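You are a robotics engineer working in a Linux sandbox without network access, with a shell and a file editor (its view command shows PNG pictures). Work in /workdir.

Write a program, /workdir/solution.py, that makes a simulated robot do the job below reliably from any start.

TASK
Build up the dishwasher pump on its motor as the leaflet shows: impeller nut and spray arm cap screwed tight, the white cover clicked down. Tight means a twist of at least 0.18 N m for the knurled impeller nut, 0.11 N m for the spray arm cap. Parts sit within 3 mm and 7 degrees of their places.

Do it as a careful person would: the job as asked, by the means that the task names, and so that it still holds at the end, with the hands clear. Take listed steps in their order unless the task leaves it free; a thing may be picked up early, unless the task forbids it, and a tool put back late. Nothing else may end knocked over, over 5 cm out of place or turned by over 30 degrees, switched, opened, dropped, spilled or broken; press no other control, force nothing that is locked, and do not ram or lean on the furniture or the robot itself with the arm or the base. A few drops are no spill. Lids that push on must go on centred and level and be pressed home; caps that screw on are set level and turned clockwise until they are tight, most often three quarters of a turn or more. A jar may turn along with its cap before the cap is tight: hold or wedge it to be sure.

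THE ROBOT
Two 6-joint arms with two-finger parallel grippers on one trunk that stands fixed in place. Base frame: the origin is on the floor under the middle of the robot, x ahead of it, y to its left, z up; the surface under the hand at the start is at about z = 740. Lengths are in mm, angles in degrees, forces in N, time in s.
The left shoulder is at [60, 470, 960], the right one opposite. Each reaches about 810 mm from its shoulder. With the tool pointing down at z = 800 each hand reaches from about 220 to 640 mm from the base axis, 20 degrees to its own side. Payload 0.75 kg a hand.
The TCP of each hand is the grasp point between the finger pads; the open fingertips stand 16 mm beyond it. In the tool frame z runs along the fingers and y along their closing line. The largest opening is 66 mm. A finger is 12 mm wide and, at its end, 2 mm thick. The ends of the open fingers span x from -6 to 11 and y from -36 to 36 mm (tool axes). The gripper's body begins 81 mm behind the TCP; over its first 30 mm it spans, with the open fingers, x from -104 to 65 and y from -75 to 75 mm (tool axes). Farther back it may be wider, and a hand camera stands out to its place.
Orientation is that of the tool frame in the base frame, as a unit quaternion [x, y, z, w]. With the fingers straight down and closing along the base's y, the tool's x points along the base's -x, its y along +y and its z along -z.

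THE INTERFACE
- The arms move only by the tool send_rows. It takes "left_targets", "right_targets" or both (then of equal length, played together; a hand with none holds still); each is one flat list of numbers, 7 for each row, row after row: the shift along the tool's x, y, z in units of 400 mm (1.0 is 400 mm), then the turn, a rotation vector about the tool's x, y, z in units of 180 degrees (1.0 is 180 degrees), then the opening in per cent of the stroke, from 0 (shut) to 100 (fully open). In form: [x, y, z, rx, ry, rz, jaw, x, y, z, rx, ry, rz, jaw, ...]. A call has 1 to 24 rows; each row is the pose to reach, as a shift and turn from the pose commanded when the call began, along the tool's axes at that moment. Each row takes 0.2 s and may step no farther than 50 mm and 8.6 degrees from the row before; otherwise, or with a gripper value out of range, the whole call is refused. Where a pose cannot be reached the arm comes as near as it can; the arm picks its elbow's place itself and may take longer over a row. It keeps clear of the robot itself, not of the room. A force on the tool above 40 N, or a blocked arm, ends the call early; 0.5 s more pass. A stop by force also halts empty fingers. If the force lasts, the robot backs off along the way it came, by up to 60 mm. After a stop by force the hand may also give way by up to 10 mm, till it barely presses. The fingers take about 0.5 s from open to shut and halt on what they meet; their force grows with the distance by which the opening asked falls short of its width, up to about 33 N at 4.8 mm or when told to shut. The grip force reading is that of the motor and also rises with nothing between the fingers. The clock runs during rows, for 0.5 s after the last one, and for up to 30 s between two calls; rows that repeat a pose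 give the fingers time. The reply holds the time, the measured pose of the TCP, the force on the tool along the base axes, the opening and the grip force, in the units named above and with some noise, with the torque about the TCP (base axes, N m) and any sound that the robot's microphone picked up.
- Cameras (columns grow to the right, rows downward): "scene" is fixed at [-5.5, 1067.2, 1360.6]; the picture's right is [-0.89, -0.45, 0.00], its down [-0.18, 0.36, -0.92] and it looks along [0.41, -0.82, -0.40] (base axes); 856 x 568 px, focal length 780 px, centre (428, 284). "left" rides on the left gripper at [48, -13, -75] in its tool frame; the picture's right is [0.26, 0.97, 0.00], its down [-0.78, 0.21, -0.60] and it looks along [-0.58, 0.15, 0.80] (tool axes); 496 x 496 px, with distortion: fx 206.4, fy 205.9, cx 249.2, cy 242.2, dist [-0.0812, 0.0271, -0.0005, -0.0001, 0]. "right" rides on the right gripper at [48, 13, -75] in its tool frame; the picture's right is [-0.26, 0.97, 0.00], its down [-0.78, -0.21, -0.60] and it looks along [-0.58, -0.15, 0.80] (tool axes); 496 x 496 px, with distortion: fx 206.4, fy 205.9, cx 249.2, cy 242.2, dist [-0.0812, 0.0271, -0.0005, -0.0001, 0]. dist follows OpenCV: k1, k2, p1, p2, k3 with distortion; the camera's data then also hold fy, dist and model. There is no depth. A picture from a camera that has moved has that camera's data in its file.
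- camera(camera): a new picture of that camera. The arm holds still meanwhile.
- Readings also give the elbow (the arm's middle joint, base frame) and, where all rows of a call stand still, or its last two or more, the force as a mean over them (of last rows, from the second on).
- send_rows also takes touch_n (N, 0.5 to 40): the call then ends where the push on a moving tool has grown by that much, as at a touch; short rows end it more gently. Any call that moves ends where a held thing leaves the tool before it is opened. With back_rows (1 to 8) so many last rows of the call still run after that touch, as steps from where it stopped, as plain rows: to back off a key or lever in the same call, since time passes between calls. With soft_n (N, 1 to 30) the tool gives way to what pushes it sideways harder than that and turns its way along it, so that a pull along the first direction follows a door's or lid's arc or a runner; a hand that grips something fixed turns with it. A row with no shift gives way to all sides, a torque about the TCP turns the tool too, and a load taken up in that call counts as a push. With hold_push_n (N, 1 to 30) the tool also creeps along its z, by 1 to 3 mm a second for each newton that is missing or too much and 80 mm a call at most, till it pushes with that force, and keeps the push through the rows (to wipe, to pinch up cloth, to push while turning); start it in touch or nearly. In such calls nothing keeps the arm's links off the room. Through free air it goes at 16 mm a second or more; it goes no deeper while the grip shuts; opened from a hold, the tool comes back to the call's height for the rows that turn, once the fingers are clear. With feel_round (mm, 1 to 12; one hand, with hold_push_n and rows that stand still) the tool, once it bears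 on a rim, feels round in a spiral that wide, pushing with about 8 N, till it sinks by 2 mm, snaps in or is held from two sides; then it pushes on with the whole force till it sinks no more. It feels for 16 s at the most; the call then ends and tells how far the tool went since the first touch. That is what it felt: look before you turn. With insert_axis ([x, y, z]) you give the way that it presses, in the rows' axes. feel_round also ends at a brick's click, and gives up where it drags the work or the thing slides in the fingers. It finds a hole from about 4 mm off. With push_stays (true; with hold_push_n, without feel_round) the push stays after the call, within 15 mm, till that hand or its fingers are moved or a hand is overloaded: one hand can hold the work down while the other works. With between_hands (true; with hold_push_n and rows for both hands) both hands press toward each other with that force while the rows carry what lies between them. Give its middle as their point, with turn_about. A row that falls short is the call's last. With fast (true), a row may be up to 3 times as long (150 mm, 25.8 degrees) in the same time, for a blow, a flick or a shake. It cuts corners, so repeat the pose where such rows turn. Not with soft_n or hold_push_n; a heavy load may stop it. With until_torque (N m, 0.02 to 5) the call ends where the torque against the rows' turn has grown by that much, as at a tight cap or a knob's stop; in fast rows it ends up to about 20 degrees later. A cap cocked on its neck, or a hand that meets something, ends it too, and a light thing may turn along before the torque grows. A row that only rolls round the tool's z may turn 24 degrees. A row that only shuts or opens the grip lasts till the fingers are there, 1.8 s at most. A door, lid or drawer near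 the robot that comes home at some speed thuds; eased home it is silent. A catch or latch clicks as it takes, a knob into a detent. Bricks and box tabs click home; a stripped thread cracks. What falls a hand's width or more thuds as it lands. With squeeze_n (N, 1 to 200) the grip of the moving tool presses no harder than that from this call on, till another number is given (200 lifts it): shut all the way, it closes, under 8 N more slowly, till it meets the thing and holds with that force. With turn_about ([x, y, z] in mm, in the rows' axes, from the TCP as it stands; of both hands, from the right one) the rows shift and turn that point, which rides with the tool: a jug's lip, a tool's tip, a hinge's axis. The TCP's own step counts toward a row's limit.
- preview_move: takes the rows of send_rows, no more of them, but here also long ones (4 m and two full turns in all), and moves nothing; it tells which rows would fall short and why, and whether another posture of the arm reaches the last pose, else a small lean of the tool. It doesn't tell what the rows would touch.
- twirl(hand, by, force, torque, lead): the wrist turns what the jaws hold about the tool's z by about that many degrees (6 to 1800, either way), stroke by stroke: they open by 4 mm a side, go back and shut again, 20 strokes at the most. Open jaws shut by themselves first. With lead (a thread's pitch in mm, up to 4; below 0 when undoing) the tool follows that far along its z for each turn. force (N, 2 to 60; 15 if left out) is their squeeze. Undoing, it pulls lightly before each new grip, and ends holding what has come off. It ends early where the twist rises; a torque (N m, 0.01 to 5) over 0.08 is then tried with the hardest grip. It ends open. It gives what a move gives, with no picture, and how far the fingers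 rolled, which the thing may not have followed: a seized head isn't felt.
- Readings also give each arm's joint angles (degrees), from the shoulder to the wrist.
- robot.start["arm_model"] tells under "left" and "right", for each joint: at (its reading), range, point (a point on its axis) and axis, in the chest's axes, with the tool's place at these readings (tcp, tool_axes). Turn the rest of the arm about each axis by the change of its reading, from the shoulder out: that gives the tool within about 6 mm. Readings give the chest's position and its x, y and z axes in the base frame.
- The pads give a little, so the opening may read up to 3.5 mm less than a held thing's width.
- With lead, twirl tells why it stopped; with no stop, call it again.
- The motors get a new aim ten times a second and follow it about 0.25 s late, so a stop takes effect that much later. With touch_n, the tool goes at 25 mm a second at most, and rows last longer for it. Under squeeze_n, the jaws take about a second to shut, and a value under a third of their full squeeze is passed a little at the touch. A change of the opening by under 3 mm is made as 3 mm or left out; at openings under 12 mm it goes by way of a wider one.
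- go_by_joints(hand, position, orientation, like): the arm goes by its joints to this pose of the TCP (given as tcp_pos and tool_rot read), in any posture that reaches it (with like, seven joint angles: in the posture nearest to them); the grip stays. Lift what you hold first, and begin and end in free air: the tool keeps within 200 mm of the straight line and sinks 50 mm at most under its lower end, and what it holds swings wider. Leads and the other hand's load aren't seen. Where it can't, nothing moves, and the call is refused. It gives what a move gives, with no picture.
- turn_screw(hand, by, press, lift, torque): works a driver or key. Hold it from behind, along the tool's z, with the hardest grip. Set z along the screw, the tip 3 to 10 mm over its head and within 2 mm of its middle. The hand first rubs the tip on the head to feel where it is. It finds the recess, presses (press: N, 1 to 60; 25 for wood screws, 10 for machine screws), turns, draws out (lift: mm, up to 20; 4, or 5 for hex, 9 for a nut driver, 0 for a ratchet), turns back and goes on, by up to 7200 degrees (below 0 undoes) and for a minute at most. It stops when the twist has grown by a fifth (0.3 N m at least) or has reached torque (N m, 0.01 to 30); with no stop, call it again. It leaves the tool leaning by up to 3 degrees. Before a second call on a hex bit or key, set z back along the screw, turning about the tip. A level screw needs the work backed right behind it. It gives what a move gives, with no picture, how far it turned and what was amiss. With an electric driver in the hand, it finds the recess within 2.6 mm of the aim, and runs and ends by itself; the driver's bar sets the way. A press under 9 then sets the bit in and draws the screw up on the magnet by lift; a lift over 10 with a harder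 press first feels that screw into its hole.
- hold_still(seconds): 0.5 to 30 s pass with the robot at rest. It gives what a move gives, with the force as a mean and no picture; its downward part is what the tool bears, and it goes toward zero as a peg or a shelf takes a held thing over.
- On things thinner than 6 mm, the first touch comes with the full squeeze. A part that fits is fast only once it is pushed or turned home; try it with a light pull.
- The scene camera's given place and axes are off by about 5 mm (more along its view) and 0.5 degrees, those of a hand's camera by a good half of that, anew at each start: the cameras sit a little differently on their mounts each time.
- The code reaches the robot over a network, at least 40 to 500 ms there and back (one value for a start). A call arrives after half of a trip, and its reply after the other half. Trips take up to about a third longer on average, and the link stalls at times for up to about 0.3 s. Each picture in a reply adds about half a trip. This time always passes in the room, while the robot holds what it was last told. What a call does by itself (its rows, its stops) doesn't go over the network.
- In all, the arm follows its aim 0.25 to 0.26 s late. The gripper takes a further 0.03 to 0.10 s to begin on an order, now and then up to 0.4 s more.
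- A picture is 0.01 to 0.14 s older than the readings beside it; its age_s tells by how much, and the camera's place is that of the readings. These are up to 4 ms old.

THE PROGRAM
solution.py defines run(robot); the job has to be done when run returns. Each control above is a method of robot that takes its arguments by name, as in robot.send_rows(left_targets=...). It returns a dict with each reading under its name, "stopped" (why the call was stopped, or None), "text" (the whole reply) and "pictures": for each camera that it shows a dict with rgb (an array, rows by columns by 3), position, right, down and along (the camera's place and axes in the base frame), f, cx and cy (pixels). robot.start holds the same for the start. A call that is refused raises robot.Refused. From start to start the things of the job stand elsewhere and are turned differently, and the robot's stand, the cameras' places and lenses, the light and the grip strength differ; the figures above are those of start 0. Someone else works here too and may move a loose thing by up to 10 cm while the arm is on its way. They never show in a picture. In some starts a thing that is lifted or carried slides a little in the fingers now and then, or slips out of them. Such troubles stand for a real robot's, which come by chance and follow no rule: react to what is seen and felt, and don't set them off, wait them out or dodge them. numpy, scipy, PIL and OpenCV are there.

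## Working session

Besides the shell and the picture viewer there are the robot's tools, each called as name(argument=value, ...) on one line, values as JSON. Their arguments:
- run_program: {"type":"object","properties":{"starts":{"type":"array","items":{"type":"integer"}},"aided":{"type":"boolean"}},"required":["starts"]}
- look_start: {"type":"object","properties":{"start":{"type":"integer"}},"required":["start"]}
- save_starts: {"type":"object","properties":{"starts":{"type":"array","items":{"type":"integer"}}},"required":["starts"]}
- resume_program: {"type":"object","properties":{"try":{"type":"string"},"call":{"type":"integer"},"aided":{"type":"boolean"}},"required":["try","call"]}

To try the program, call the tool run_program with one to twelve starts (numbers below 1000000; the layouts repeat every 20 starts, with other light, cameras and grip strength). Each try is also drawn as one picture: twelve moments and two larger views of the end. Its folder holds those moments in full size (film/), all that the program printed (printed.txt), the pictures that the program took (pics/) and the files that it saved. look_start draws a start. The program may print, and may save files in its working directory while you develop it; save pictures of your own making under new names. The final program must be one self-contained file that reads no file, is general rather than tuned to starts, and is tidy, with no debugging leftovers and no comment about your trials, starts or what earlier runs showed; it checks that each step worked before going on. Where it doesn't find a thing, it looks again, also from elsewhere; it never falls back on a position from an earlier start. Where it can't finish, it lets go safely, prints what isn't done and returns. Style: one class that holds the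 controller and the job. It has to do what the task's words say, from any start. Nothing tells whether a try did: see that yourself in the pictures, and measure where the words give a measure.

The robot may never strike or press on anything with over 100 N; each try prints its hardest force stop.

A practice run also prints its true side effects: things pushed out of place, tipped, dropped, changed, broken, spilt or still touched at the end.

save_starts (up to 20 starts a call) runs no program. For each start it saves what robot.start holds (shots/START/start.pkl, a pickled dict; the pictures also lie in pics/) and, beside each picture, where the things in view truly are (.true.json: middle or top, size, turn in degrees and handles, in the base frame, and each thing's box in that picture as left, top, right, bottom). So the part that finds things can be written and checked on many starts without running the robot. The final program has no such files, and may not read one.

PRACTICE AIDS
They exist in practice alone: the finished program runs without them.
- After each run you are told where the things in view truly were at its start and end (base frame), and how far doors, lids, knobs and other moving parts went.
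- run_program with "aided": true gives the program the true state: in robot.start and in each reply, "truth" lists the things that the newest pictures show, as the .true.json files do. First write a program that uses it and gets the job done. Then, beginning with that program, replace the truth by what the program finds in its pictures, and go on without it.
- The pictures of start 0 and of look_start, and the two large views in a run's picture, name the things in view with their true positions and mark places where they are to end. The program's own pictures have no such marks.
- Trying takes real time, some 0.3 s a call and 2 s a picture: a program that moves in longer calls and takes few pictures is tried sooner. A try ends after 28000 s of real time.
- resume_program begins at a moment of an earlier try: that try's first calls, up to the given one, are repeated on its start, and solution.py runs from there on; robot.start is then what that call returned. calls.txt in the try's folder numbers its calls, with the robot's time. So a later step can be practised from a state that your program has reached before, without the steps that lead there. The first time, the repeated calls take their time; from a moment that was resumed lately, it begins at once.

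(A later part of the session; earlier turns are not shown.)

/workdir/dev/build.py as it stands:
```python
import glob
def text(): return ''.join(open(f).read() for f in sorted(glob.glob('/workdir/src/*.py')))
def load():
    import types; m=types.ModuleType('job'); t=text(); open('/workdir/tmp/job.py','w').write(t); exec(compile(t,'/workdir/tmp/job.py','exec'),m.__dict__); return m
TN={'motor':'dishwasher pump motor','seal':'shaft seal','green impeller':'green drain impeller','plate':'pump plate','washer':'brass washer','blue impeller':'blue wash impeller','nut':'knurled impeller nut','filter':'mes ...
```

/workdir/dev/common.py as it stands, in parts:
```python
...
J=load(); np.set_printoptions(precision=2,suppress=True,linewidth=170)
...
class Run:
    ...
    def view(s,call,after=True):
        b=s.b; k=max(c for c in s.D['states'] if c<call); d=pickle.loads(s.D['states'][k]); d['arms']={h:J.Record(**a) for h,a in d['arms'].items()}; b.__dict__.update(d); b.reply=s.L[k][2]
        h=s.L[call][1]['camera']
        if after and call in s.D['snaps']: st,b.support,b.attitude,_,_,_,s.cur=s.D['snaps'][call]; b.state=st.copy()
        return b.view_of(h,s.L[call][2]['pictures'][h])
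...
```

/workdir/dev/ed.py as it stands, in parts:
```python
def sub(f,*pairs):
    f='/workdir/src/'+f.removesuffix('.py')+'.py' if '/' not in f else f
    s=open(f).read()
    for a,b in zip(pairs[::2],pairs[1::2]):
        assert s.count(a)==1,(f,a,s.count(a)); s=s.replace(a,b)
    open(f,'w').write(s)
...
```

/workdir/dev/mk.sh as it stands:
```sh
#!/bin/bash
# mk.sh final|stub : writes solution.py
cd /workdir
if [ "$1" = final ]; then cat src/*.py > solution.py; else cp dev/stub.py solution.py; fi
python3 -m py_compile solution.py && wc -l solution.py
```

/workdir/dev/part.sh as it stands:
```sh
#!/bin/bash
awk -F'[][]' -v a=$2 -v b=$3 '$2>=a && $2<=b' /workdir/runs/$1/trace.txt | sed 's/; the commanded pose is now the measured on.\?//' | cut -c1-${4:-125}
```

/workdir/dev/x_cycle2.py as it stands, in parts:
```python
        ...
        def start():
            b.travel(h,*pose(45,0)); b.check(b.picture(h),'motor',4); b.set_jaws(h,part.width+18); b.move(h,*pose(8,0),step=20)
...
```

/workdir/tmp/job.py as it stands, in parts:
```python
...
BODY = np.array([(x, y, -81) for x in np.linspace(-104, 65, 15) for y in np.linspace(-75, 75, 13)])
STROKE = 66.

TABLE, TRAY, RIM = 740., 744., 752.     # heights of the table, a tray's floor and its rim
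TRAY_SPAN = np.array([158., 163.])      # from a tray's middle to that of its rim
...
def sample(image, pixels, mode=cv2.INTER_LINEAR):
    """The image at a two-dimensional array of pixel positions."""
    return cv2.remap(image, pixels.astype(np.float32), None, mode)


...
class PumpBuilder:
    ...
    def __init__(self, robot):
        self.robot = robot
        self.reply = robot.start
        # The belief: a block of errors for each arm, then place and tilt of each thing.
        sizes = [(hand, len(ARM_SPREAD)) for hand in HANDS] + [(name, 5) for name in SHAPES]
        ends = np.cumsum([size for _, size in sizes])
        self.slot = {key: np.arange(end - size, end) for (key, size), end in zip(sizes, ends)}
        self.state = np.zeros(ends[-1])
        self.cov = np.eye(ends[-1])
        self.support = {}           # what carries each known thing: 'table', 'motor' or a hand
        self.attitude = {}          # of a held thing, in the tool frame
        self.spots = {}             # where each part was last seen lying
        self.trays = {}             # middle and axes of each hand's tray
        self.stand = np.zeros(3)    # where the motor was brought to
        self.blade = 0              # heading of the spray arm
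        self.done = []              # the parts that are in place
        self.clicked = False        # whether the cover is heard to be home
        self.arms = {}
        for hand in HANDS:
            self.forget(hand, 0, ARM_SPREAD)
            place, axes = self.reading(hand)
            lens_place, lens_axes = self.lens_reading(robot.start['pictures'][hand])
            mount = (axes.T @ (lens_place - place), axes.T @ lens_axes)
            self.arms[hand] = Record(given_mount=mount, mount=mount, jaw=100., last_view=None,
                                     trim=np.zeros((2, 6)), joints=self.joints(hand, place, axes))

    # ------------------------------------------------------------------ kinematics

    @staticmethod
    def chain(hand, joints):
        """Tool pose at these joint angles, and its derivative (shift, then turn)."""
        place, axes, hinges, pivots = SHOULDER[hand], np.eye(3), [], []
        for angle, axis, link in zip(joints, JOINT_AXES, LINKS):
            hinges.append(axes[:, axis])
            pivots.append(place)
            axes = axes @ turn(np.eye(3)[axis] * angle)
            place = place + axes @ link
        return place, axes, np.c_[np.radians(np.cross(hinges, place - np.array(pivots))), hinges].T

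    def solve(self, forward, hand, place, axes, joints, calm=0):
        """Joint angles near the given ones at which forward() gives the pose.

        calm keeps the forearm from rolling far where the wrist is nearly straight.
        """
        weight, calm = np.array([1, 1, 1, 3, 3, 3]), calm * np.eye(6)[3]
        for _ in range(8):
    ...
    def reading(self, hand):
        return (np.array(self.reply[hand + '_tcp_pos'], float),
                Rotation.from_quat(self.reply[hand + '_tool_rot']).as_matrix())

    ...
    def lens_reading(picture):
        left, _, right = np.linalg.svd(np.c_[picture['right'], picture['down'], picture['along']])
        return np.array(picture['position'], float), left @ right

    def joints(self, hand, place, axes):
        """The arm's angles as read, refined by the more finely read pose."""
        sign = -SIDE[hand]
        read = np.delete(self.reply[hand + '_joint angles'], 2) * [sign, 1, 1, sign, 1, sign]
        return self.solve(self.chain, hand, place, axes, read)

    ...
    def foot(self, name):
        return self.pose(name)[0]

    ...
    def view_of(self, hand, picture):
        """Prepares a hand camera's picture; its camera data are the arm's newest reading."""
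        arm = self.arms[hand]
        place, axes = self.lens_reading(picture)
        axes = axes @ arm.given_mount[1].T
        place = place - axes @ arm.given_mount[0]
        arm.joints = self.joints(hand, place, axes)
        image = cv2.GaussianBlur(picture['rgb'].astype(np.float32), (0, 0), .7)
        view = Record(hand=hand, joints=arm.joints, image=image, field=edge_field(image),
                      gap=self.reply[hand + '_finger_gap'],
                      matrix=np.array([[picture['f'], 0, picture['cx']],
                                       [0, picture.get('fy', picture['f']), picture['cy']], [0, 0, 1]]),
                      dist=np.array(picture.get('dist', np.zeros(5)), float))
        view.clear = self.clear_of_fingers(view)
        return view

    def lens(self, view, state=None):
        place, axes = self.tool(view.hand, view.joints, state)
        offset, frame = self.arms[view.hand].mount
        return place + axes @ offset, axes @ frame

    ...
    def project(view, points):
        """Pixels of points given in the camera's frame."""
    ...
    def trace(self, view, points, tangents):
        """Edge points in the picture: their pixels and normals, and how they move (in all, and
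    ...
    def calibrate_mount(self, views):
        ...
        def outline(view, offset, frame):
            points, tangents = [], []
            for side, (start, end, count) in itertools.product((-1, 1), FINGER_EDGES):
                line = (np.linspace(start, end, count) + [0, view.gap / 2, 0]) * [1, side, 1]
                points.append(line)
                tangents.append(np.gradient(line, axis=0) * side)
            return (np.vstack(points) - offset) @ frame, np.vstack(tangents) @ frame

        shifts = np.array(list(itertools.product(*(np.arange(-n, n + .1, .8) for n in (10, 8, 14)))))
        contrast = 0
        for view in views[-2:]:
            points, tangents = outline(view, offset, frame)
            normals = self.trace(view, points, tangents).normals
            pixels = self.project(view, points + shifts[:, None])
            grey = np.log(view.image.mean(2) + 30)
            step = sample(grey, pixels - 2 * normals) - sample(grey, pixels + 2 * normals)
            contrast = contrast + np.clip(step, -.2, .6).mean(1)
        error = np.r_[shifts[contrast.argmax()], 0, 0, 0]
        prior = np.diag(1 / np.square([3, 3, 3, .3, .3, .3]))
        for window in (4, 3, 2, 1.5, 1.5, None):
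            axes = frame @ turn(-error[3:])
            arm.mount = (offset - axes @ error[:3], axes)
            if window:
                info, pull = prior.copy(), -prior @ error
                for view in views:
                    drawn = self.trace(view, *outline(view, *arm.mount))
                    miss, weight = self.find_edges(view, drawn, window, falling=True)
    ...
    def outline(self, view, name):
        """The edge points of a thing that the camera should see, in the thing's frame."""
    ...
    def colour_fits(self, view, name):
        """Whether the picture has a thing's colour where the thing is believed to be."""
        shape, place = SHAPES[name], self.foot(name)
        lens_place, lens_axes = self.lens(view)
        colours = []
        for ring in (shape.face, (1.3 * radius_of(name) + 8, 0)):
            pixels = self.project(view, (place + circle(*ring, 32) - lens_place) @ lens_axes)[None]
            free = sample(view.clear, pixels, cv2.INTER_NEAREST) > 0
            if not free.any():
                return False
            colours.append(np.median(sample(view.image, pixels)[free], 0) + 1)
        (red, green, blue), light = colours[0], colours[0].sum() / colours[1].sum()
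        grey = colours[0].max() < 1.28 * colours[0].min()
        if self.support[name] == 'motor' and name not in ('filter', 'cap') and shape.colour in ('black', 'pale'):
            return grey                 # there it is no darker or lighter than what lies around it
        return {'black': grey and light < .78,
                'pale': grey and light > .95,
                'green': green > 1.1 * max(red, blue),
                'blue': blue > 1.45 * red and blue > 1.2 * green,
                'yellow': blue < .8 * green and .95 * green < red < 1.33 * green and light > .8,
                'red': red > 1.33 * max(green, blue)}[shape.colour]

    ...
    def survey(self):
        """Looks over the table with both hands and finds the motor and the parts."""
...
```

```bash
cd /workdir/dev; export OMP_NUM_THREADS=1; cat > t27.py <<'E'
from common import *
for run in ('057_start93','057_start89'):
    R=Run(run); cs=[i for i,(c,k,r) in enumerate(R.L) if c=='camera']
    print(run)
    for c in cs[:8]+cs[8::9]:
        v=R.view(c); fin=cv2.erode(1-v.clear,np.ones((25,25),np.uint8)); fin[int(.8*496):]=0; fin[:,:12]=0; fin[:,-12:]=0; fin[:12]=0
        px=v.image[fin>0]; g=px.sum(1); ref=px[g<np.percentile(g,70)].mean(0); md=np.median(px,0); al=v.image[v.clear>0]
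        print(c,v.hand[0],'%.0f'%ref.mean(),ref/ref[1],md/md[1],'med %.0f p95 %.0f'%(np.median(al.mean(1)),np.percentile(al.mean(1),95)),'all mean %.0f'%v.image.mean())
E
python t27.py
```

```text
057_start93
3 r 35 [1.18 1.   0.89] [1.16 1.   0.89] med 150 p95 220 all mean 118
6 r 35 [1.19 1.   0.87] [1.16 1.   0.86] med 164 p95 235 all mean 129
10 r 50 [1.15 1.   0.89] [1.2  1.   0.85] med 177 p95 239 all mean 146
13 r 51 [1.11 1.   0.92] [1.07 1.   0.91] med 164 p95 220 all mean 136
17 l 34 [1.11 1.   0.9 ] [1.09 1.   0.91] med 147 p95 219 all mean 101
20 l 40 [1.1  1.   0.91] [1.08 1.   0.9 ] med 173 p95 247 all mean 120
24 l 40 [1.07 1.   0.94] [1.07 1.   0.94] med 147 p95 207 all mean 108
27 l 39 [1.08 1.   0.93] [1.08 1.   0.93] med 127 p95 203 all mean 100
33 r 32 [1.19 1.   0.87] [1.16 1.   0.8 ] med 140 p95 226 all mean 119
116 l 35 [1.1  1.   0.91] [1.08 1.   0.91] med 148 p95 223 all mean 101
147 l 33 [1.1  1.   0.91] [1.07 1.   0.91] med 164 p95 233 all mean 114
183 l 34 [1.1 1.  0.9] [1.08 1.   0.9 ] med 133 p95 201 all mean 90
228 l 39 [1.09 1.   0.92] [1.08 1.   0.92] med 160 p95 231 all mean 109
266 l 34 [1.1  1.   0.91] [1.08 1.   0.91] med 152 p95 208 all mean 101
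307 l 33 [1.11 1.   0.92] [1.07 1.   0.91] med 146 p95 201 all mean 97
337 l 41 [1.06 1.   0.95] [1.06 1.   0.94] med 169 p95 253 all mean 114
387 r 38 [1.17 1.   0.9 ] [1.16 1.   0.9 ] med 153 p95 203 all mean 104
541 r 34 [1.17 1.   0.89] [1.16 1.   0.9 ] med 141 p95 188 all mean 94
846 r 32 [1.18 1.   0.89] [1.16 1.   0.9 ] med 136 p95 181 all mean 90
1133 r 32 [1.19 1.   0.88] [1.17 1.   0.88] med 143 p95 210 all mean 114
057_start89
3 r 31 [1.17 1.   0.85] [1.14 1.   0.86] med 137 p95 208 all mean 100
6 r 31 [1.18 1.   0.83] [1.15 1.   0.85] med 134 p95 214 all mean 104
10 r 29 [1.17 1.   0.83] [1.15 1.   0.84] med 134 p95 197 all mean 101
13 r 30 [1.17 1.   0.83] [1.17 1.   0.84] med 149 p95 204 all mean 110
17 l 28 [1.16 1.   0.82] [1.14 1.   0.83] med 138 p95 224 all mean 102
20 l 29 [1.13 1.   0.85] [1.11 1.   0.84] med 128 p95 218 all mean 99
24 l 34 [1.1  1.   0.88] [1.09 1.   0.89] med 132 p95 214 all mean 102
27 l 32 [1.11 1.   0.87] [1.11 1.   0.87] med 100 p95 195 all mean 95
33 r 29 [1.17 1.   0.84] [1.14 1.   0.85] med 128 p95 210 all mean 102
119 l 25 [1.14 1.   0.83] [1.12 1.   0.85] med 101 p95 171 all mean 75
157 l 28 [1.14 1.   0.83] [1.12 1.   0.85] med 144 p95 203 all mean 91
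192 l 30 [1.13 1.   0.85] [1.1  1.   0.87] med 156 p95 228 all mean 113
226 l 31 [1.12 1.   0.85] [1.11 1.   0.87] med 120 p95 202 all mean 90
265 l 26 [1.14 1.   0.84] [1.11 1.   0.86] med 116 p95 182 all mean 84
307 l 28 [1.13 1.   0.85] [1.1  1.   0.87] med 122 p95 192 all mean 88
347 l 22 [1.14 1.   0.84] [1.13 1.   0.84] med 116 p95 188 all mean 82
423 r 32 [1.15 1.   0.87] [1.13 1.   0.89] med 118 p95 166 all mean 81
539 l 31 [1.14 1.   0.84] [1.12 1.   0.85] med 143 p95 229 all mean 107
576 l 28 [1.14 1.   0.85] [1.1  1.   0.85] med 89 p95 176 all mean 73
626 r 34 [1.16 1.   0.86] [1.17 1.   0.86] med 131 p95 206 all mean 90
682 r 34 [1.17 1.   0.85] [1.16 1.   0.85] med 136 p95 222 all mean 95
716 r 23 [1.18 1.   0.81] [1.17 1.   0.82] med 130 p95 165 all mean 91
754 r 29 [1.17 1.   0.85] [1.15 1.   0.83] med 144 p95 209 all mean 107
790 r 34 [1.16 1.   0.86] [1.15 1.   0.86] med 142 p95 206 all mean 99
833 r 30 [1.16 1.   0.86] [1.16 1.   0.85] med 127 p95 187 all mean 87
882 r 28 [1.15 1.   0.88] [1.14 1.   0.87] med 132 p95 179 all mean 88
```

```bash
cd /workdir/dev; export OMP_NUM_THREADS=1; cat ed.py; python - <<'E'
from ed import *
sub('a_head',"""STROKE = 66.
""","""STROKE = 66.
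FINGER_TINT = np.array([1.06, 1, .92])  # their colour in a light in which the grey parts look grey
""")
sub('b_model',"""            place, axes = self.reading(hand)
            lens_place, lens_axes = self.lens_reading(robot.start['pictures'][hand])
            mount = (axes.T @ (lens_place - place), axes.T @ lens_axes)
            self.arms[hand] = Record(given_mount=mount, mount=mount, jaw=100., last_view=None,
                                     trim=np.zeros((2, 6)), joints=self.joints(hand, place, axes))
""","""            (place, axes), picture = self.reading(hand), robot.start['pictures'][hand]
            lens_place, lens_axes = self.lens_reading(picture)
            mount = (axes.T @ (lens_place - place), axes.T @ lens_axes)
            self.arms[hand] = Record(given_mount=mount, mount=mount, gains=1, jaw=100., last_view=None,
                                     trim=np.zeros((2, 6)), joints=self.joints(hand, place, axes))
            self.arms[hand].gains = self.colour_gains(self.view_of(hand, picture))
""")
sub('c_vision',"""picture['rgb'].astype(np.float32), (0, 0), .7)""","""(picture['rgb'] * arm.gains).astype(np.float32), (0, 0), .7)""",
"""    def lens(self, view, state=None):""",'''    @staticmethod
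    def colour_gains(view):
        """Gains that take out a camera's colour cast, as the fingers show it, and brighten a dark picture."""
        inside = cv2.erode(1 - view.clear, np.ones((25, 25), np.uint8), borderValue=0)
        inside[int(.8 * len(inside)):] = 0
        fingers = view.image[inside > 0]
        cast = fingers[fingers.sum(1) < np.percentile(fingers.sum(1), 70)].mean(0) / FINGER_TINT
        return cast.mean() / cast * max(1, 140 / np.median(view.image[view.clear > 0]))

    def lens(self, view, state=None):''',
"""        contrast = 0
        for view in views[-2:]:
            points, tangents = outline(view, offset, frame)
            normals = self.trace(view, points, tangents).normals
            pixels = self.project(view, points + shifts[:, None])
            grey = np.log(view.image.mean(2) + 30)
            step = sample(grey, pixels - 2 * normals) - sample(grey, pixels + 2 * normals)
            contrast = contrast + np.clip(step, -.2, .6).mean(1)
        error = np.r_[shifts[contrast.argmax()], 0, 0, 0]
""","""        points, tangents = outline(views[0], offset, frame)
        normals = self.trace(views[0], points, tangents).normals
        pixels = self.project(views[0], points + shifts[:, None])
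        grey = np.mean([np.log(view.image.mean(2) + 30) for view in views], 0)
        contrast = np.clip(sample(grey, pixels - 2 * normals) - sample(grey, pixels + 2 * normals), -.2, .6)
        error = np.r_[shifts[np.argmax(contrast.mean(1) - (shifts ** 2).sum(1) / 2000)], 0, 0, 0]
""",
"""                'yellow': blue < .8 * green and .95 * green < red < 1.33 * green and light > .8,
                'red': red > 1.33 * max(green, blue)}""","""                'yellow': blue < .85 * green and .95 * green < red < 1.33 * green and light > .7,
                'red': red > 1.27 * max(green, blue)}""")
E
cat > t28.py <<'E'
"offline survey on recorded pictures under other lights"
from t25 import *
import os
def spoil(kind,rng):
    def f(rgb):
        x=rgb.astype(np.float32)
        if kind=='dark': x=x*.5+rng.normal(0,1.5,x.shape)
        if kind=='bright': x=x*1.35
        if kind=='blue': x=cv2.GaussianBlur(x,(0,0),1.1)*[.84,1,1.16]+rng.normal(0,1.5,x.shape)
        if kind=='pink': x=cv2.GaussianBlur(x,(0,0),1.1)*[1.15,.98,.95]+rng.normal(0,1.5,x.shape)
        return np.clip(x,0,255).astype(np.uint8)
    return f
def resurvey(run,kind):
    L=pickle.load(open(f'/workdir/tmp/sv_{run}.pkl','rb')); f=spoil(kind,np.random.default_rng(0))
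    for c,k,r in L:
        for p in (r.get('pictures') or {}).values(): p['rgb']=f(p['rgb'])
    pics=[(L[i-1][2],r) for i,(c,k,r) in enumerate(L) if c=='camera']; T={}
    for _,r in pics:
        for t in r.get('truth') or []: T[(t['name'],tuple(np.round(np.array(t['centre'][:2])/20)))]=t
    class B(J.PumpBuilder):
        def station(s,*a): pass
        def picture(s,h): s.reply,r=pics.pop(0); return s.view_of(h,r['pictures'][h])
    b=B(types.SimpleNamespace(start=L[0][2])); b.survey(); bad=[]
    for n in J.SHAPES:
        if n not in b.support: bad.append('-'+n); continue
        d=min([np.hypot(*(b.foot(n)[:2]-t['centre'][:2])) for t in T.values() if t['name']==TN[n]] or [999])
        if d>22: bad.append('%s@%d'%(n,d))
    return b,bad
if __name__=='__main__':
    for f in sorted(glob.glob('/workdir/tmp/sv_*.pkl')):
        run=os.path.basename(f)[3:-4]; o=[]; m=None
        for kind in sys.argv[1:]:
            b,bad=resurvey(run,kind); mm=np.r_[b.arms['left'].mount[0],b.arms['right'].mount[0]]; m=mm if m is None else m
            o.append('%s%s %.1f'%(kind[:3],bad or '',np.abs(mm-m).max()))
        print(run,b.arms['right'].mount[0]-b.arms['right'].given_mount[0],*o,flush=True)
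E
(python t28.py none dark bright > ../tmp/a.txt 2>&1 &  python t28.py none blue pink > ../tmp/b.txt 2>&1; wait); cat ../tmp/a.txt ../tmp/b.txt
```

```text
def sub(f,*pairs):
    f='/workdir/src/'+f.removesuffix('.py')+'.py' if '/' not in f else f
    s=open(f).read()
    for a,b in zip(pairs[::2],pairs[1::2]):
        assert s.count(a)==1,(f,a,s.count(a)); s=s.replace(a,b)
    open(f,'w').write(s)
def fn(f,name,new):
    "replaces a method"
    import re
    f='/workdir/src/'+f.removesuffix('.py')+'.py'; s=open(f).read(); a=s.index('    def '+name+'('); m=re.search(r'\n\n    (def |@|# ---)|\n\n\ndef |\Z',s[a:]); 
    open(f,'w').write(s[:a]+new.strip('\n')+s[a+m.start():])
Still running in the background as job /tmp/bash_jobs.1000/9d2e62061596 (pid 9571).
```

```bash
cd /workdir; cat tmp/a.txt tmp/b.txt
```

```text
040_start0 [-2.19  2.11 -0.41] non 0.0 dar 0.0 bri 0.1
047_start1 [ 2.48  0.33 -3.33] non['-cover'] 0.0 dar['-cover'] 0.0 bri['-cover'] 0.3
047_start13 [ 1.05 -0.11 -1.57] non 0.0 dar 0.0 bri 0.1
050_start44 [ 2.04  0.58 -1.39] non 0.0 dar 0.0 bri['-filter', '-cover'] 0.1
050_start51 [0.31 2.75 0.78] non 0.0 dar 0.0 bri 0.0
052_start62 [-0.88  0.79 -0.56] non 0.0 dar 0.0 bri 0.1
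052_start63 [-1.23 -0.29 -2.49] non 0.0 dar 0.0 bri['-filter'] 0.1
052_start65 [-2.9  -0.05  0.81] non 0.0 dar 0.0 bri 0.0
052_start66 [ 3.07 -3.37 -0.58] non 0.0 dar 0.0 bri 0.1
053_start67 [ 2.11  2.9  -0.08] non 0.0 dar 0.0 bri['-cover'] 0.1
053_start68 [ 1.75 -2.28 -3.21] non 0.0 dar 0.0 bri 0.1
053_start70 [ 1.53 -0.6  -4.41] non 0.0 dar 0.0 bri['-washer'] 0.1
053_start72 [-2.55  2.51  3.58] non 0.0 dar 0.0 bri 0.1
053_start78 [ 1.92  0.45 -0.14] non 0.0 dar 0.0 bri 0.1
053_start83 [ 1.57  2.2  -5.19] non 0.0 dar 0.0 bri['-filter', '-cover', '-upper ring'] 0.2
054_start73 [ 1.22  1.05 -5.38] non 0.0 dar 0.0 bri['-cover'] 0.2
054_start74 [-2.52 -1.38  2.55] non['-cover'] 0.0 dar['-cover'] 0.0 bri['-cover'] 0.0
054_start75 [-3.87 -1.14  0.19] non 0.0 dar 0.0 bri['-cover'] 0.2
054_start76 [-2.66 -0.18  2.48] non 0.0 dar 0.0 bri 0.1
054_start77 [-4.35 -1.3   1.53] non 0.0 dar 0.0 bri 0.0
054_start79 [ 0.47  1.13 -1.48] non 0.0 dar 0.0 bri['-cover'] 0.0
054_start81 [-1.18  1.04  4.63] non 0.0 dar 0.0 bri 0.0
040_start0 [-2.23  2.12 -0.47] non 0.0 blu 0.1 pin 0.1
047_start1 [ 2.53  0.43 -3.59] non['-cover'] 0.0 blu['-cover'] 0.0 pin['-cover'] 0.1
047_start13 [ 1.04 -0.06 -1.6 ] non 0.0 blu 0.1 pin 0.1
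050_start44 [ 2.14  0.6  -1.48] non 0.0 blu 0.1 pin 0.1
050_start51 [0.33 2.7  0.77] non 0.0 blu['cover@24', 'lower ring@22'] 0.0 pin['cover@22'] 0.0
052_start62 [-0.87  0.76 -0.63] non 0.0 blu 0.0 pin 0.0
052_start63 [-1.15 -0.23 -2.46] non 0.0 blu 0.1 pin 0.1
052_start65 [-2.88 -0.03  0.77] non 0.0 blu 0.1 pin 0.1
052_start66 [ 3.12 -3.39 -0.61] non 0.0 blu 0.0 pin['motor@24'] 0.0
053_start67 [ 2.17  2.95 -0.1 ] non 0.0 blu 0.1 pin 0.1
053_start68 [ 1.73 -2.35 -3.27] non 0.0 blu 0.1 pin 0.1
053_start70 [ 1.6  -0.55 -4.45] non 0.0 blu 0.1 pin 0.0
053_start72 [-2.56  2.52  3.58] non 0.0 blu 0.0 pin 0.0
053_start78 [ 1.94  0.34 -0.2 ] non 0.0 blu 0.1 pin 0.1
053_start83 [ 1.58  2.2  -5.36] non 0.0 blu 0.1 pin 0.1
054_start73 [ 1.28  1.07 -5.45] non 0.0 blu 0.1 pin 0.2
054_start74 [-2.49 -1.41  2.59] non['-cover'] 0.0 blu['-cover'] 0.2 pin['-cover'] 0.1
054_start75 [-3.86 -1.14  0.18] non 0.0 blu 0.0 pin 0.1
054_start76 [-2.66 -0.15  2.5 ] non 0.0 blu 0.0 pin 0.1
054_start77 [-4.37 -1.22  1.63] non 0.0 blu 0.1 pin 0.1
054_start79 [ 0.5   1.19 -1.53] non 0.0 blu 0.1 pin 0.1
054_start81 [-1.11  1.03  4.69] non 0.0 blu 0.1 pin 0.1
```

```bash
cd /workdir; kill -- -$(cat /tmp/bash_jobs.1000/9d2e62061596/pid) 2>/dev/null; tail -n 3 tmp/a.txt tmp/b.txt; dev/mk.sh stub; cat solution.py
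```

```text
==> tmp/a.txt <==
054_start79 [ 0.47  1.13 -1.48] non 0.0 dar 0.0 bri['-cover'] 0.0
054_start81 [-1.18  1.04  4.63] non 0.0 dar 0.0 bri 0.0
057_start80 [-0.44  2.62  2.15] non 0.0 dar 0.0 bri['-washer', '-filter'] 0.2

==> tmp/b.txt <==
054_start79 [ 0.5   1.19 -1.53] non 0.0 blu 0.1 pin 0.1
054_start81 [-1.11  1.03  4.69] non 0.0 blu 0.1 pin 0.1
057_start80 [-0.37  2.64  2.05] non 0.0 blu 0.1 pin['-washer'] 0.1
3 solution.py
import sys; sys.path.insert(0,'/workdir/dev'); import harness
harness.J.ATTEMPTS=4
from harness import run
```

run_program(starts=[93,94,904,908,921,932,935,910], aided=true)

```text
start 93: the program ran to its end; ended at 1011 s after 951 calls; force stops 0; side effects: none; picture: runs/060_start93/film.png
truly, at the start (base frame, mm): dishwasher pump motor middle [527.0, -56.0, 801.0], turned -124.0 degrees; shaft seal middle [419.0, 127.0, 748.0], turned -91.0 degrees; green drain impeller middle [431.0, 206.0, 758.0], turned -91.0 degrees; pump plate middle [438.0, 341.0, 750.0], turned -102.0 degrees; brass washer middle [489.0, 125.0, 748.0], turned -91.0 degrees; blue wash impeller middle [575.0, 153.0, 754.0], turned -91.0 degrees; mesh filter middle [608.0, 302.0, 766.0], turned -91.0 degrees; red bearing ring middle [495.0, -227.0, 748.0], turned -90.0 degrees; red bearing ring middle [448.0, -342.0, 748.0], turned -168.0 degrees; spray arm middle [525.0, -412.0, 753.0], turned 0.0 degrees; knurled impeller nut middle [655.0, 151.0, 750.0], turned -91.0 degrees; pump cover middle [605.0, -267.0, 795.0], turned -90.0 degrees; spray arm cap middle [415.0, -267.0, 757.0], turned -90.0 degrees; wide pump tray middle [537.0, 239.0, 746.0], turned -91.0 degrees; spray arm tray middle [525.0, -327.0, 746.0],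 turned -90.0 degrees
truly, at the end (base frame, mm): dishwasher pump motor middle [393.0, -45.0, 801.0], turned -153.0 degrees; pump plate middle [393.0, -46.0, 816.0], turned -134.0 degrees; blue wash impeller middle [393.0, -46.0, 842.0], turned -118.0 degrees; mesh filter middle [393.0, -46.0, 809.0], turned -130.0 degrees; red bearing ring middle [393.0, -46.0, 902.0], turned -67.0 degrees; red bearing ring middle [393.0, -46.0, 876.0], turned -134.0 degrees; spray arm middle [394.0, -46.0, 889.0], turned 15.0 degrees; knurled impeller nut middle [393.0, -45.0, 858.0], turned -141.0 degrees; pump cover middle [393.0, -45.0, 865.0], turned -52.0 degrees; spray arm cap middle [393.0, -45.0, 920.0], turned -82.0 degrees; spray arm tray middle [525.0, -327.0, 746.0], turned -90.0 degrees; wide pump tray middle [537.0, 239.0, 746.0], turned -91.0 degrees
The pump is built up.
calls 952 clock 1010.6 cpu 44

start 94: the program ran to its end; ended at 896 s after 920 calls; force stops 0; side effects: none; picture: runs/060_start94/film.png
truly, at the start (base frame, mm): dishwasher pump motor middle [544.0, 40.0, 801.0], turned 69.0 degrees; shaft seal middle [371.0, 220.0, 748.0], turned -89.0 degrees; green drain impeller middle [380.0, 300.0, 758.0], turned -89.0 degrees; pump plate middle [394.0, 411.0, 750.0], turned -89.0 degrees; brass washer middle [441.0, 221.0, 748.0], turned -89.0 degrees; blue wash impeller middle [525.0, 252.0, 754.0], turned -89.0 degrees; mesh filter middle [550.0, 371.0, 766.0], turned 93.0 degrees; red bearing ring middle [420.0, -149.0, 748.0], turned -88.0 degrees; red bearing ring middle [426.0, -262.0, 748.0], turned 119.0 degrees; spray arm middle [443.0, -361.0, 753.0], turned 169.0 degrees; knurled impeller nut middle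 [605.0, 253.0, 750.0], turned -89.0 degrees; pump cover middle [531.0, -185.0, 795.0], turned -88.0 degrees; spray arm cap middle [342.0, -191.0, 757.0], turned -88.0 degrees; spray arm tray middle [453.0, -248.0, 746.0], turned -88.0 degrees; wide pump tray middle [484.0, 337.0, 746.0], turned -89.0 degrees
truly, at the end (base frame, mm): dishwasher pump motor middle [346.0, 20.0, 801.0], turned 86.0 degrees; mesh filter middle [346.0, 20.0, 809.0], turned 47.0 degrees; red bearing ring middle [346.0, 19.0, 902.0], turned 149.0 degrees; spray arm middle [346.0, 19.0, 889.0], turned -165.0 degrees; pump cover middle [346.0, 20.0, 865.0], turned -60.0 degrees; spray arm cap middle [346.0, 20.0, 920.0], turned -89.0 degrees; wide pump tray middle [484.0, 337.0, 746.0], turned -89.0 degrees; spray arm tray middle [452.0, -248.0, 746.0], turned -88.0 degrees; ginger tin middle [435.0, -685.0, 778.0], turned -95.0 degrees; nutmeg tin middle [515.0, -685.0, 778.0], turned -84.0 degrees
The pump is built up.
calls 921 clock 895.6 cpu 42

start 904: the program ran to its end; ended at 1020 s after 1054 calls; force stops 0; side effects: none; picture: runs/060_start904/film.png
truly, at the start (base frame, mm): dishwasher pump motor middle [585.0, 112.0, 801.0], turned -6.0 degrees; shaft seal middle [416.0, 272.0, 748.0], turned -90.0 degrees; green drain impeller middle [427.0, 352.0, 758.0], turned -90.0 degrees; pump plate middle [455.0, 493.0, 750.0], turned 69.0 degrees; brass washer middle [486.0, 272.0, 748.0], turned -90.0 degrees; blue wash impeller middle [571.0, 301.0, 754.0], turned -90.0 degrees; mesh filter middle [629.0, 460.0, 766.0], turned 161.0 degrees; red bearing ring middle [493.0, -86.0, 748.0], turned -88.0 degrees; red bearing ring middle [495.0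, -161.0, 748.0], turned -88.0 degrees; spray arm middle [528.0, -270.0, 753.0], turned 2.0 degrees; knurled impeller nut middle [651.0, 301.0, 750.0], turned -90.0 degrees; pump cover middle [604.0, -123.0, 795.0], turned -88.0 degrees; spray arm cap middle [414.0, -128.0, 757.0], turned -88.0 degrees; spray arm tray middle [526.0, -185.0, 746.0], turned -88.0 degrees
truly, at the end (base frame, mm): dishwasher pump motor middle [391.0, 55.0, 801.0], turned 4.0 degrees; pump plate middle [390.0, 56.0, 816.0], turned 15.0 degrees; mesh filter middle [391.0, 55.0, 809.0], turned 111.0 degrees; red bearing ring middle [390.0, 56.0, 902.0], turned -105.0 degrees; red bearing ring middle [391.0, 56.0, 876.0], turned -72.0 degrees; spray arm middle [390.0, 55.0, 889.0], turned 14.0 degrees; pump cover middle [391.0, 55.0, 865.0], turned -63.0 degrees; spray arm cap middle [391.0, 55.0, 920.0], turned -89.0 degrees; wide pump tray middle [531.0, 386.0, 746.0], turned -90.0 degrees; ginger tin middle [485.0, -635.0, 778.0], turned -95.0 degrees; nutmeg tin middle [565.0, -635.0, 778.0], turned -84.0 degrees; spray arm tray middle [526.0, -185.0, 746.0], turned -88.0 degrees
38 seal: the motor is not where it was
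The pump is built up.
calls 1055 clock 1020.4 cpu 46

start 908: the program ran to its end; ended at 894 s after 937 calls; force stops 0; side effects: none; picture: runs/060_start908/film.png
truly, at the start (base frame, mm): dishwasher pump motor middle [372.0, 11.0, 801.0], turned -97.0 degrees; shaft seal middle [321.0, 179.0, 748.0], turned -92.0 degrees; green drain impeller middle [391.0, 270.0, 758.0], turned -63.0 degrees; pump plate middle [366.0, 398.0, 750.0], turned -50.0 degrees; brass washer middle [391.0, 177.0, 748.0], turned -92.0 degrees; blue wash impeller middle [476.0, 205.0, 754.0], turned -92.0 degrees; mesh filter middle [510.0, 354.0, 766.0], turned -92.0 degrees; red bearing ring middle [373.0, -165.0, 748.0], turned -91.0 degrees; red bearing ring middle [322.0, -278.0, 748.0], turned 25.0 degrees; spray arm middle [399.0, -351.0, 753.0], turned -1.0 degrees; knurled impeller nut middle [556.0, 203.0, 750.0], turned -92.0 degrees; pump cover middle [482.0, -208.0, 795.0], turned -91.0 degrees; spray arm cap middle [292.0, -204.0, 757.0], turned -91.0 degrees; wide pump tray middle [439.0, 291.0, 746.0], turned -92.0 degrees; spray arm tray middle [401.0, -266.0, 746.0], turned -91.0 degrees; pump leaflet middle [720.0, -2.0, 873.0], turned -90.0 degrees
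truly, at the end (base frame, mm): dishwasher pump motor middle [336.0, 14.0, 801.0], turned -85.0 degrees; mesh filter middle [336.0, 14.0, 809.0], turned -138.0 degrees; red bearing ring middle [335.0, 14.0, 902.0], turned 49.0 degrees; spray arm middle [336.0, 15.0, 889.0], turned 15.0 degrees; pump cover middle [336.0, 14.0, 865.0], turned -63.0 degrees; spray arm cap middle [336.0, 14.0, 920.0], turned -95.0 degrees; spray arm tray middle [401.0, -266.0, 746.0], turned -91.0 degrees; wide pump tray middle [439.0, 291.0, 746.0], turned -92.0 degrees; ginger tin middle [385.0, -735.0, 778.0], turned -95.0 degrees; nutmeg tin middle [465.0, -735.0, 778.0], turned -84.0 degrees; swivel spout middle [650.0, 555.0, 792.0], turned -90.0 degrees
The pump is built up.
calls 938 clock 893.9 cpu 43

start 921: the program ran to its end; ended at 680 s after 734 calls; force stops 0; side effects: none; picture: runs/060_start921/film.png
truly, at the start (base frame, mm): dishwasher pump motor middle [593.0, 70.0, 801.0], turned -84.0 degrees; shaft seal middle [410.0, 207.0, 748.0], turned -90.0 degrees; green drain impeller middle [420.0, 287.0, 758.0], turned -90.0 degrees; pump plate middle [447.0, 389.0, 750.0], turned -70.0 degrees; brass washer middle [480.0, 207.0, 748.0], turned -90.0 degrees; blue wash impeller middle [565.0, 237.0, 754.0], turned -90.0 degrees; mesh filter middle [595.0, 387.0, 766.0], turned -90.0 degrees; red bearing ring middle [503.0, -133.0, 748.0], turned -97.0 degrees; red bearing ring middle [409.0, -240.0, 748.0], turned 59.0 degrees; spray arm middle [511.0, -321.0, 753.0], turned -7.0 degrees; knurled impeller nut middle [645.0, 237.0, 750.0], turned -90.0 degrees; pump cover middle [607.0, -186.0, 795.0], turned -97.0 degrees; spray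 arm cap middle [419.0, -164.0, 757.0], turned -97.0 degrees; spray arm tray middle [521.0, -236.0, 746.0], turned -97.0 degrees; wide pump tray middle [525.0, 322.0, 746.0], turned -90.0 degrees
truly, at the end (base frame, mm): dishwasher pump motor middle [390.0, 57.0, 801.0], turned -69.0 degrees; mesh filter middle [390.0, 57.0, 809.0], turned -133.0 degrees; red bearing ring middle [490.0, -112.0, 748.0], turned -99.0 degrees; red bearing ring middle [409.0, -240.0, 748.0], turned 59.0 degrees; spray arm middle [511.0, -321.0, 753.0], turned -7.0 degrees; pump cover middle [390.0, 57.0, 865.0], turned -64.0 degrees; spray arm cap middle [419.0, -164.0, 757.0], turned -97.0 degrees; wide pump tray middle [525.0, 322.0, 746.0], turned -90.0 degrees; spray arm tray middle [521.0, -236.0, 746.0], turned -97.0 degrees; ginger tin middle [485.0, -685.0, 778.0], turned -95.0 degrees; nutmeg tin middle [565.0, -685.0, 778.0], turned -84.0 degrees
538 cover: the cover is not where it was
593 cover: the cover is not on its seat
636 lower ring: the fingers did not close on the lower ring
663 lower ring: the fingers did not close on the lower ring
689 lower ring: the fingers did not close on the lower ring
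720 lower ring: the fingers did not close on the lower ring
Giving up: the lower ring could not be fitted
Not done: lower ring, spray arm, upper ring, cap
calls 735 clock 679.7 cpu 37

start 932: the program ran to its end; ended at 1001 s after 1004 calls; force stops 0; side effects: none; picture: runs/060_start932/film.png
truly, at the start (base frame, mm): dishwasher pump motor middle [424.0, -51.0, 801.0], turned 142.0 degrees; shaft seal middle [369.0, 115.0, 748.0], turned -89.0 degrees; green drain impeller middle [364.0, 213.0, 758.0], turned -83.0 degrees; pump plate middle [391.0, 305.0, 750.0], turned -89.0 degrees; brass washer middle [439.0, 116.0, 748.0], turned -89.0 degrees; blue wash impeller middle [523.0, 147.0, 754.0], turned -89.0 degrees; mesh filter middle [574.0, 292.0, 766.0], turned 150.0 degrees; red bearing ring middle [461.0, -235.0, 748.0], turned -90.0 degrees; red bearing ring middle [351.0, -333.0, 748.0], turned 12.0 degrees; spray arm middle [499.0, -450.0, 753.0], turned -169.0 degrees; knurled impeller nut middle [603.0, 148.0, 750.0], turned -89.0 degrees; pump cover middle [571.0, -274.0, 795.0], turned -90.0 degrees; spray arm cap middle [381.0, -275.0, 757.0], turned -90.0 degrees; wide pump tray middle [482.0, 232.0, 746.0], turned -89.0 degrees; spray arm tray middle [492.0, -335.0, 746.0], turned -90.0 degrees
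truly, at the end (base frame, mm): dishwasher pump motor middle [342.0, -17.0, 801.0], turned 129.0 degrees; pump plate middle [341.0, -17.0, 816.0], turned -116.0 degrees; blue wash impeller middle [342.0, -17.0, 842.0], turned -115.0 degrees; mesh filter middle [341.0, -18.0, 809.0], turned 113.0 degrees; red bearing ring middle [341.0, -17.0, 876.0], turned -62.0 degrees; red bearing ring middle [341.0, -17.0, 902.0], turned 64.0 degrees; spray arm middle [341.0, -17.0, 889.0], turned -162.0 degrees; knurled impeller nut middle [342.0, -17.0, 858.0], turned -137.0 degrees; pump cover middle [342.0, -17.0, 865.0], turned -50.0 degrees; spray arm cap middle [342.0, -17.0, 920.0], turned -63.0 degrees; spray arm tray middle [491.0, -335.0, 746.0], turned -90.0 degrees; wide pump tray middle [482.0, 231.0, 746.0], turned -89.0 degrees; ginger tin middle [435.0, -785.0, 778.0], turned -95.0 degrees
184 plate: the plate is not where it was
The pump is built up.
calls 1005 clock 1001.3 cpu 44

start 935: the program ran to its end; ended at 904 s after 913 calls; force stops 0; side effects: none; picture: runs/060_start935/film.png
truly, at the start (base frame, mm): dishwasher pump motor middle [496.0, 43.0, 801.0], turned -87.0 degrees; shaft seal middle [298.0, 192.0, 748.0], turned -91.0 degrees; green drain impeller middle [310.0, 288.0, 758.0], turned 21.0 degrees; pump plate middle [334.0, 408.0, 750.0], turned -118.0 degrees; brass washer middle [368.0, 192.0, 748.0], turned -91.0 degrees; blue wash impeller middle [453.0, 221.0, 754.0], turned -91.0 degrees; mesh filter middle [484.0, 371.0, 766.0], turned -91.0 degrees; red bearing ring middle [366.0, -128.0, 748.0], turned -88.0 degrees; red bearing ring middle [327.0, -237.0, 748.0], turned -120.0 degrees; spray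 arm middle [404.0, -311.0, 753.0], turned 2.0 degrees; knurled impeller nut middle [533.0, 220.0, 750.0], turned -91.0 degrees; pump cover middle [478.0, -163.0, 795.0], turned -88.0 degrees; spray arm cap middle [288.0, -171.0, 757.0], turned -88.0 degrees; spray arm tray middle [400.0, -226.0, 746.0], turned -88.0 degrees; wide pump tray middle [414.0, 306.0, 746.0], turned -91.0 degrees
truly, at the end (base frame, mm): dishwasher pump motor middle [344.0, 17.0, 801.0], turned -39.0 degrees; mesh filter middle [344.0, 17.0, 809.0], turned -136.0 degrees; red bearing ring middle [343.0, 17.0, 902.0], turned 100.0 degrees; spray arm middle [343.0, 17.0, 889.0], turned -24.0 degrees; pump cover middle [344.0, 17.0, 865.0], turned -64.0 degrees; spray arm cap middle [344.0, 17.0, 920.0], turned -79.0 degrees; wide pump tray middle [414.0, 306.0, 746.0], turned -91.0 degrees; spray arm tray middle [400.0, -226.0, 746.0], turned -88.0 degrees; ginger tin middle [385.0, -685.0, 778.0], turned -95.0 degrees; nutmeg tin middle [465.0, -685.0, 778.0], turned -84.0 degrees; moving label middle [605.0, -665.0, 815.0], turned -90.0 degrees; swivel spout middle [650.0, 605.0, 792.0], turned -90.0 degrees
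The pump is built up.
calls 914 clock 904.3 cpu 43

start 910: the program ran to its end; ended at 991 s after 895 calls; force stops 0; side effects: none; picture: runs/060_start910/film.png
truly, at the start (base frame, mm): dishwasher pump motor middle [508.0, -41.0, 801.0], turned -15.0 degrees; shaft seal middle [377.0, 110.0, 748.0], turned -90.0 degrees; green drain impeller middle [420.0, 186.0, 758.0], turned -81.0 degrees; pump plate middle [401.0, 300.0, 750.0], turned -90.0 degrees; brass washer middle [447.0, 110.0, 748.0], turned -90.0 degrees; blue wash impeller middle [532.0, 141.0, 754.0], turned -90.0 degrees; mesh filter middle [558.0, 279.0, 766.0], turned 86.0 degrees; red bearing ring middle [457.0, -220.0, 748.0], turned -91.0 degrees; red bearing ring middle [456.0, -295.0, 748.0], turned -91.0 degrees; spray arm middle [484.0, -405.0, 753.0], turned -1.0 degrees; knurled impeller nut middle [612.0, 141.0, 750.0], turned -90.0 degrees; pump cover middle [566.0, -262.0, 795.0], turned -91.0 degrees; spray arm cap middle [377.0, -258.0, 757.0], turned -91.0 degrees; spray arm tray middle [485.0, -320.0, 746.0], turned -91.0 degrees; wide pump tray middle [491.0, 225.0, 746.0], turned -90.0 degrees; pump leaflet middle [770.0, -52.0, 873.0], turned -90.0 degrees
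truly, at the end (base frame, mm): dishwasher pump motor middle [354.0, -23.0, 801.0], turned -41.0 degrees; pump plate middle [354.0, -23.0, 816.0], turned -123.0 degrees; blue wash impeller middle [354.0, -23.0, 842.0], turned -116.0 degrees; mesh filter middle [355.0, -24.0, 809.0], turned 50.0 degrees; red bearing ring middle [354.0, -23.0, 902.0], turned -67.0 degrees; red bearing ring middle [354.0, -23.0, 876.0], turned -58.0 degrees; spray arm middle [354.0, -23.0, 889.0], turned 16.0 degrees; knurled impeller nut middle [354.0, -23.0, 858.0], turned -133.0 degrees; pump cover middle [354.0, -23.0, 865.0], turned -57.0 degrees; spray arm cap middle [354.0, -23.0, 920.0], turned -82.0 degrees; spray arm tray middle [485.0, -320.0, 746.0], turned -91.0 degrees; wide pump tray middle [492.0, 225.0, 746.0], turned -90.0 degrees; nylon bearing ring middle [605.0, 605.0, 744.0], turned -90.0 degrees; ginger tin middle [435.0, -785.0, 778.0], turned -95.0 degrees
The pump is built up.
calls 896 clock 990.7 cpu 43
```

```bash
cd /workdir; dev/part.sh 060_start921 495 740 140
```

```text
[499]   -0.2 0.3 143.1 t0.5 (0 -1 142 t1) .43 m.56 g2.2 Fz-1
[501]   -0.7 0.3 129.0 t0.5 (0 0 128 t0) .56 m.56 g2.2 Fz1 ->129 SHIFT[-0.2  0.2  0.8]0.44>0.56
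[507]   0.3 0.7 65.1 t0.0 (1 0 65 t0) .57 m.58 g2.2 Fz1 ->65
[509]   0.5 0.0 58.7 t0.1 (1 -1 58 t0) .59 m.64 g2.2 Fz0 ->59
[511]   0.4 -0.3 53.9 t0.1 (1 -1 54 t0) .57 m.65 g2.2 Fz1 ->54
[513]   -0.6 -0.1 48.4 t0.2 (0 -1 48 t0) .51 m.51 g2.2 Fz1 ->49
[515]   -0.7 0.4 47.0 t0.3 (0 -1 46 t0) .51 m.62 g2.2 Fz1 ->48
[521] check_seat left filter 46
[524]   -0.6 0.1 45.9 t0.2 (0 0 46 t0) .81 m.81 g65.9 Fz0
[528] pick cover 0
[528] close_on right head 27 lean 18
[533]   208.6 -244.5 6.9 t0.2 (217 -244 4 t0) .36 m.00 g65.9 Fz-2
[538]   208.6 -244.5 6.9 t0.2 (217 -244 4 t0) .19 m.00 g45.1 Fz0
[538] TROUBLE the cover is not where it was
[539] search cover
[543]   213.5 -243.1 2.4 t1.4 (217 -244 4 t0) .56 m.00 g65.9 Fz-2
[543] found 213.5 -243.1 2.4 t1.4 (217 -244 4 t0)
[543] pick cover 1
[543] close_on right head 27 lean 18
[545]   211.6 -240.7 0.7 t1.6 (217 -244 4 t0) .50 m.00 g65.9 Fz1
[550]   212.0 -241.9 0.5 t1.7 (217 -244 4 t0) .36 m.00 g45.1 Fz1
[557]    shut 25.0 tool miss [-0.1  0.7 -0.9] F [-0.8, -0.2, 0.0]
[560]   211.9 -242.2 30.9 t1.2 (220 -250 36 t1) .37 m.00 g25.0 Fz-3
[567]   4.3 -3.6 136.4 t1.9 (7 -10 151 t2) .64 m.29 g25.0 Fz-4 SHIFT[ 2.2 -0.2 -2.2]0.42>0.65
[569]   0.3 -1.8 127.6 t0.4 (4 -8 141 t2) .65 m.41 g25.0 Fz-0 ->128
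[573]   1.5 -0.9 94.7 t0.6 (5 -6 107 t3) .65 m.32 g25.0 Fz0 ->95
[575]   1.3 0.6 89.6 t0.1 (4 -5 102 t3) .65 m.34 g25.0 Fz-1 ->89
[577]   1.2 0.6 90.1 t0.1 (4 -5 102 t3) .65 m.35 g25.0 Fz-0 ->89
[579]   0.3 -0.4 90.6 t0.1 (3 -5 102 t3) .65 m.35 g25.0 Fz0 ->89
[581]   -0.3 -0.7 80.3 t0.2 (2 -5 92 t3) .67 m.28 g25.0 Fz0 ->84
[583]   -0.3 -0.1 77.9 t0.2 (2 -4 90 t3) .67 m.30 g25.0 Fz-0 ->79
[585]   0.5 -0.8 75.9 t0.2 (2 -5 87 t3) .67 m.31 g25.0 Fz-2 ->78
[590] check_seat right cover 74
[593]   0.7 0.6 65.2 t2.8 (0 0 75 t0) .49 m.45 g65.9 Fz-2 SHIFT[ 0.7  0.7 -8.9]0.18>0.49
[593] TROUBLE the cover is not on its seat
[593] search cover
[595]   0.8 0.7 65.4 t2.7 (0 0 75 t0) .50 m.44 g65.9 Fz-2 SHIFT[ 0.8  0.8 -8.6]0.18>0.48
[595] found 0.8 0.7 65.4 t2.7 (0 0 75 t0)
[595] click_down
[605]   0.8 0.7 65.4 t2.8 (0 0 75 t0) .15 m.64 g65.9 Fz-2
[605] press_cover left
[612]   STOP  ['heard: snap']
[615]    cover 0.8 0.7 65.4 t2.8 (0 0 74 t0)
[620] pick lower ring 0
[620] close_on right head 61 lean 17
[626]   103.7 -193.4 3.8 t0.0 (113 -190 4 t0) .58 m.00 g65.9 Fz2
[631]   100.9 -193.5 3.7 t0.0 (113 -190 4 t0) .51 m.00 g59.8 Fz1
[636]    shut 0.0 tool miss [ 0.6 -1.5  0.4] F [0.5, -0.1, 0.2]
[636] TROUBLE the fingers did not close on the lower ring
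[644] search lower ring
[648]   106.1 -186.1 4.3 t0.3 (108 -186 4 t0) .79 m.57 g65.6 Fz-1
[648] found 106.1 -186.1 4.3 t0.3 (108 -186 4 t0)
[648] pick lower ring 1
[648] close_on right head 61 lean 17
[652]   99.1 -186.5 3.0 t0.2 (108 -186 4 t0) .62 m.00 g65.6 Fz1
[657]   96.6 -186.8 2.4 t0.6 (108 -186 4 t0) .53 m.00 g59.5 Fz1
[663]    shut 0.0 tool miss [2.1 0.8 2.2] F [2.3, 1.9, -0.9]
[663] TROUBLE the fingers did not close on the lower ring
[671] search lower ring
[675]   99.4 -181.6 4.8 t0.3 (102 -181 4 t0) .81 m.54 g65.6 Fz-2
[675] found 99.4 -181.6 4.8 t0.3 (102 -181 4 t0)
[675] pick lower ring 2
[675] close_on right head 80 lean 17
[680]   94.7 -182.2 2.4 t0.2 (102 -181 4 t0) .60 m.12 g65.6 Fz1
[685]   91.8 -182.4 1.5 t0.3 (102 -181 4 t0) .55 m.53 g59.5 Fz2
[689]    shut 0.0 tool miss [ 0.  -0.1  0.3] F [2.5, 1.3, -0.2]
[689] TROUBLE the fingers did not close on the lower ring
[697] search lower ring
[702]   101.4 -171.3 4.7 t0.3 (104 -170 4 t0) .78 m.52 g65.9 Fz-4
[702] found 101.4 -171.3 4.7 t0.3 (104 -170 4 t0)
[702] pick lower ring 3
[702] close_on right head 81 lean 17
[707]   95.7 -173.1 2.7 t0.5 (104 -170 4 t0) .59 m0.00 g65.9 Fz2
[712]   93.6 -173.2 1.7 t0.6 (104 -170 4 t0) .53 m.53 g59.8 Fz1
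[720]    shut 0.0 tool miss [1.1 0.  0.9] F [-1.5, -0.4, 0.0]
[720] TROUBLE the fingers did not close on the lower ring
```

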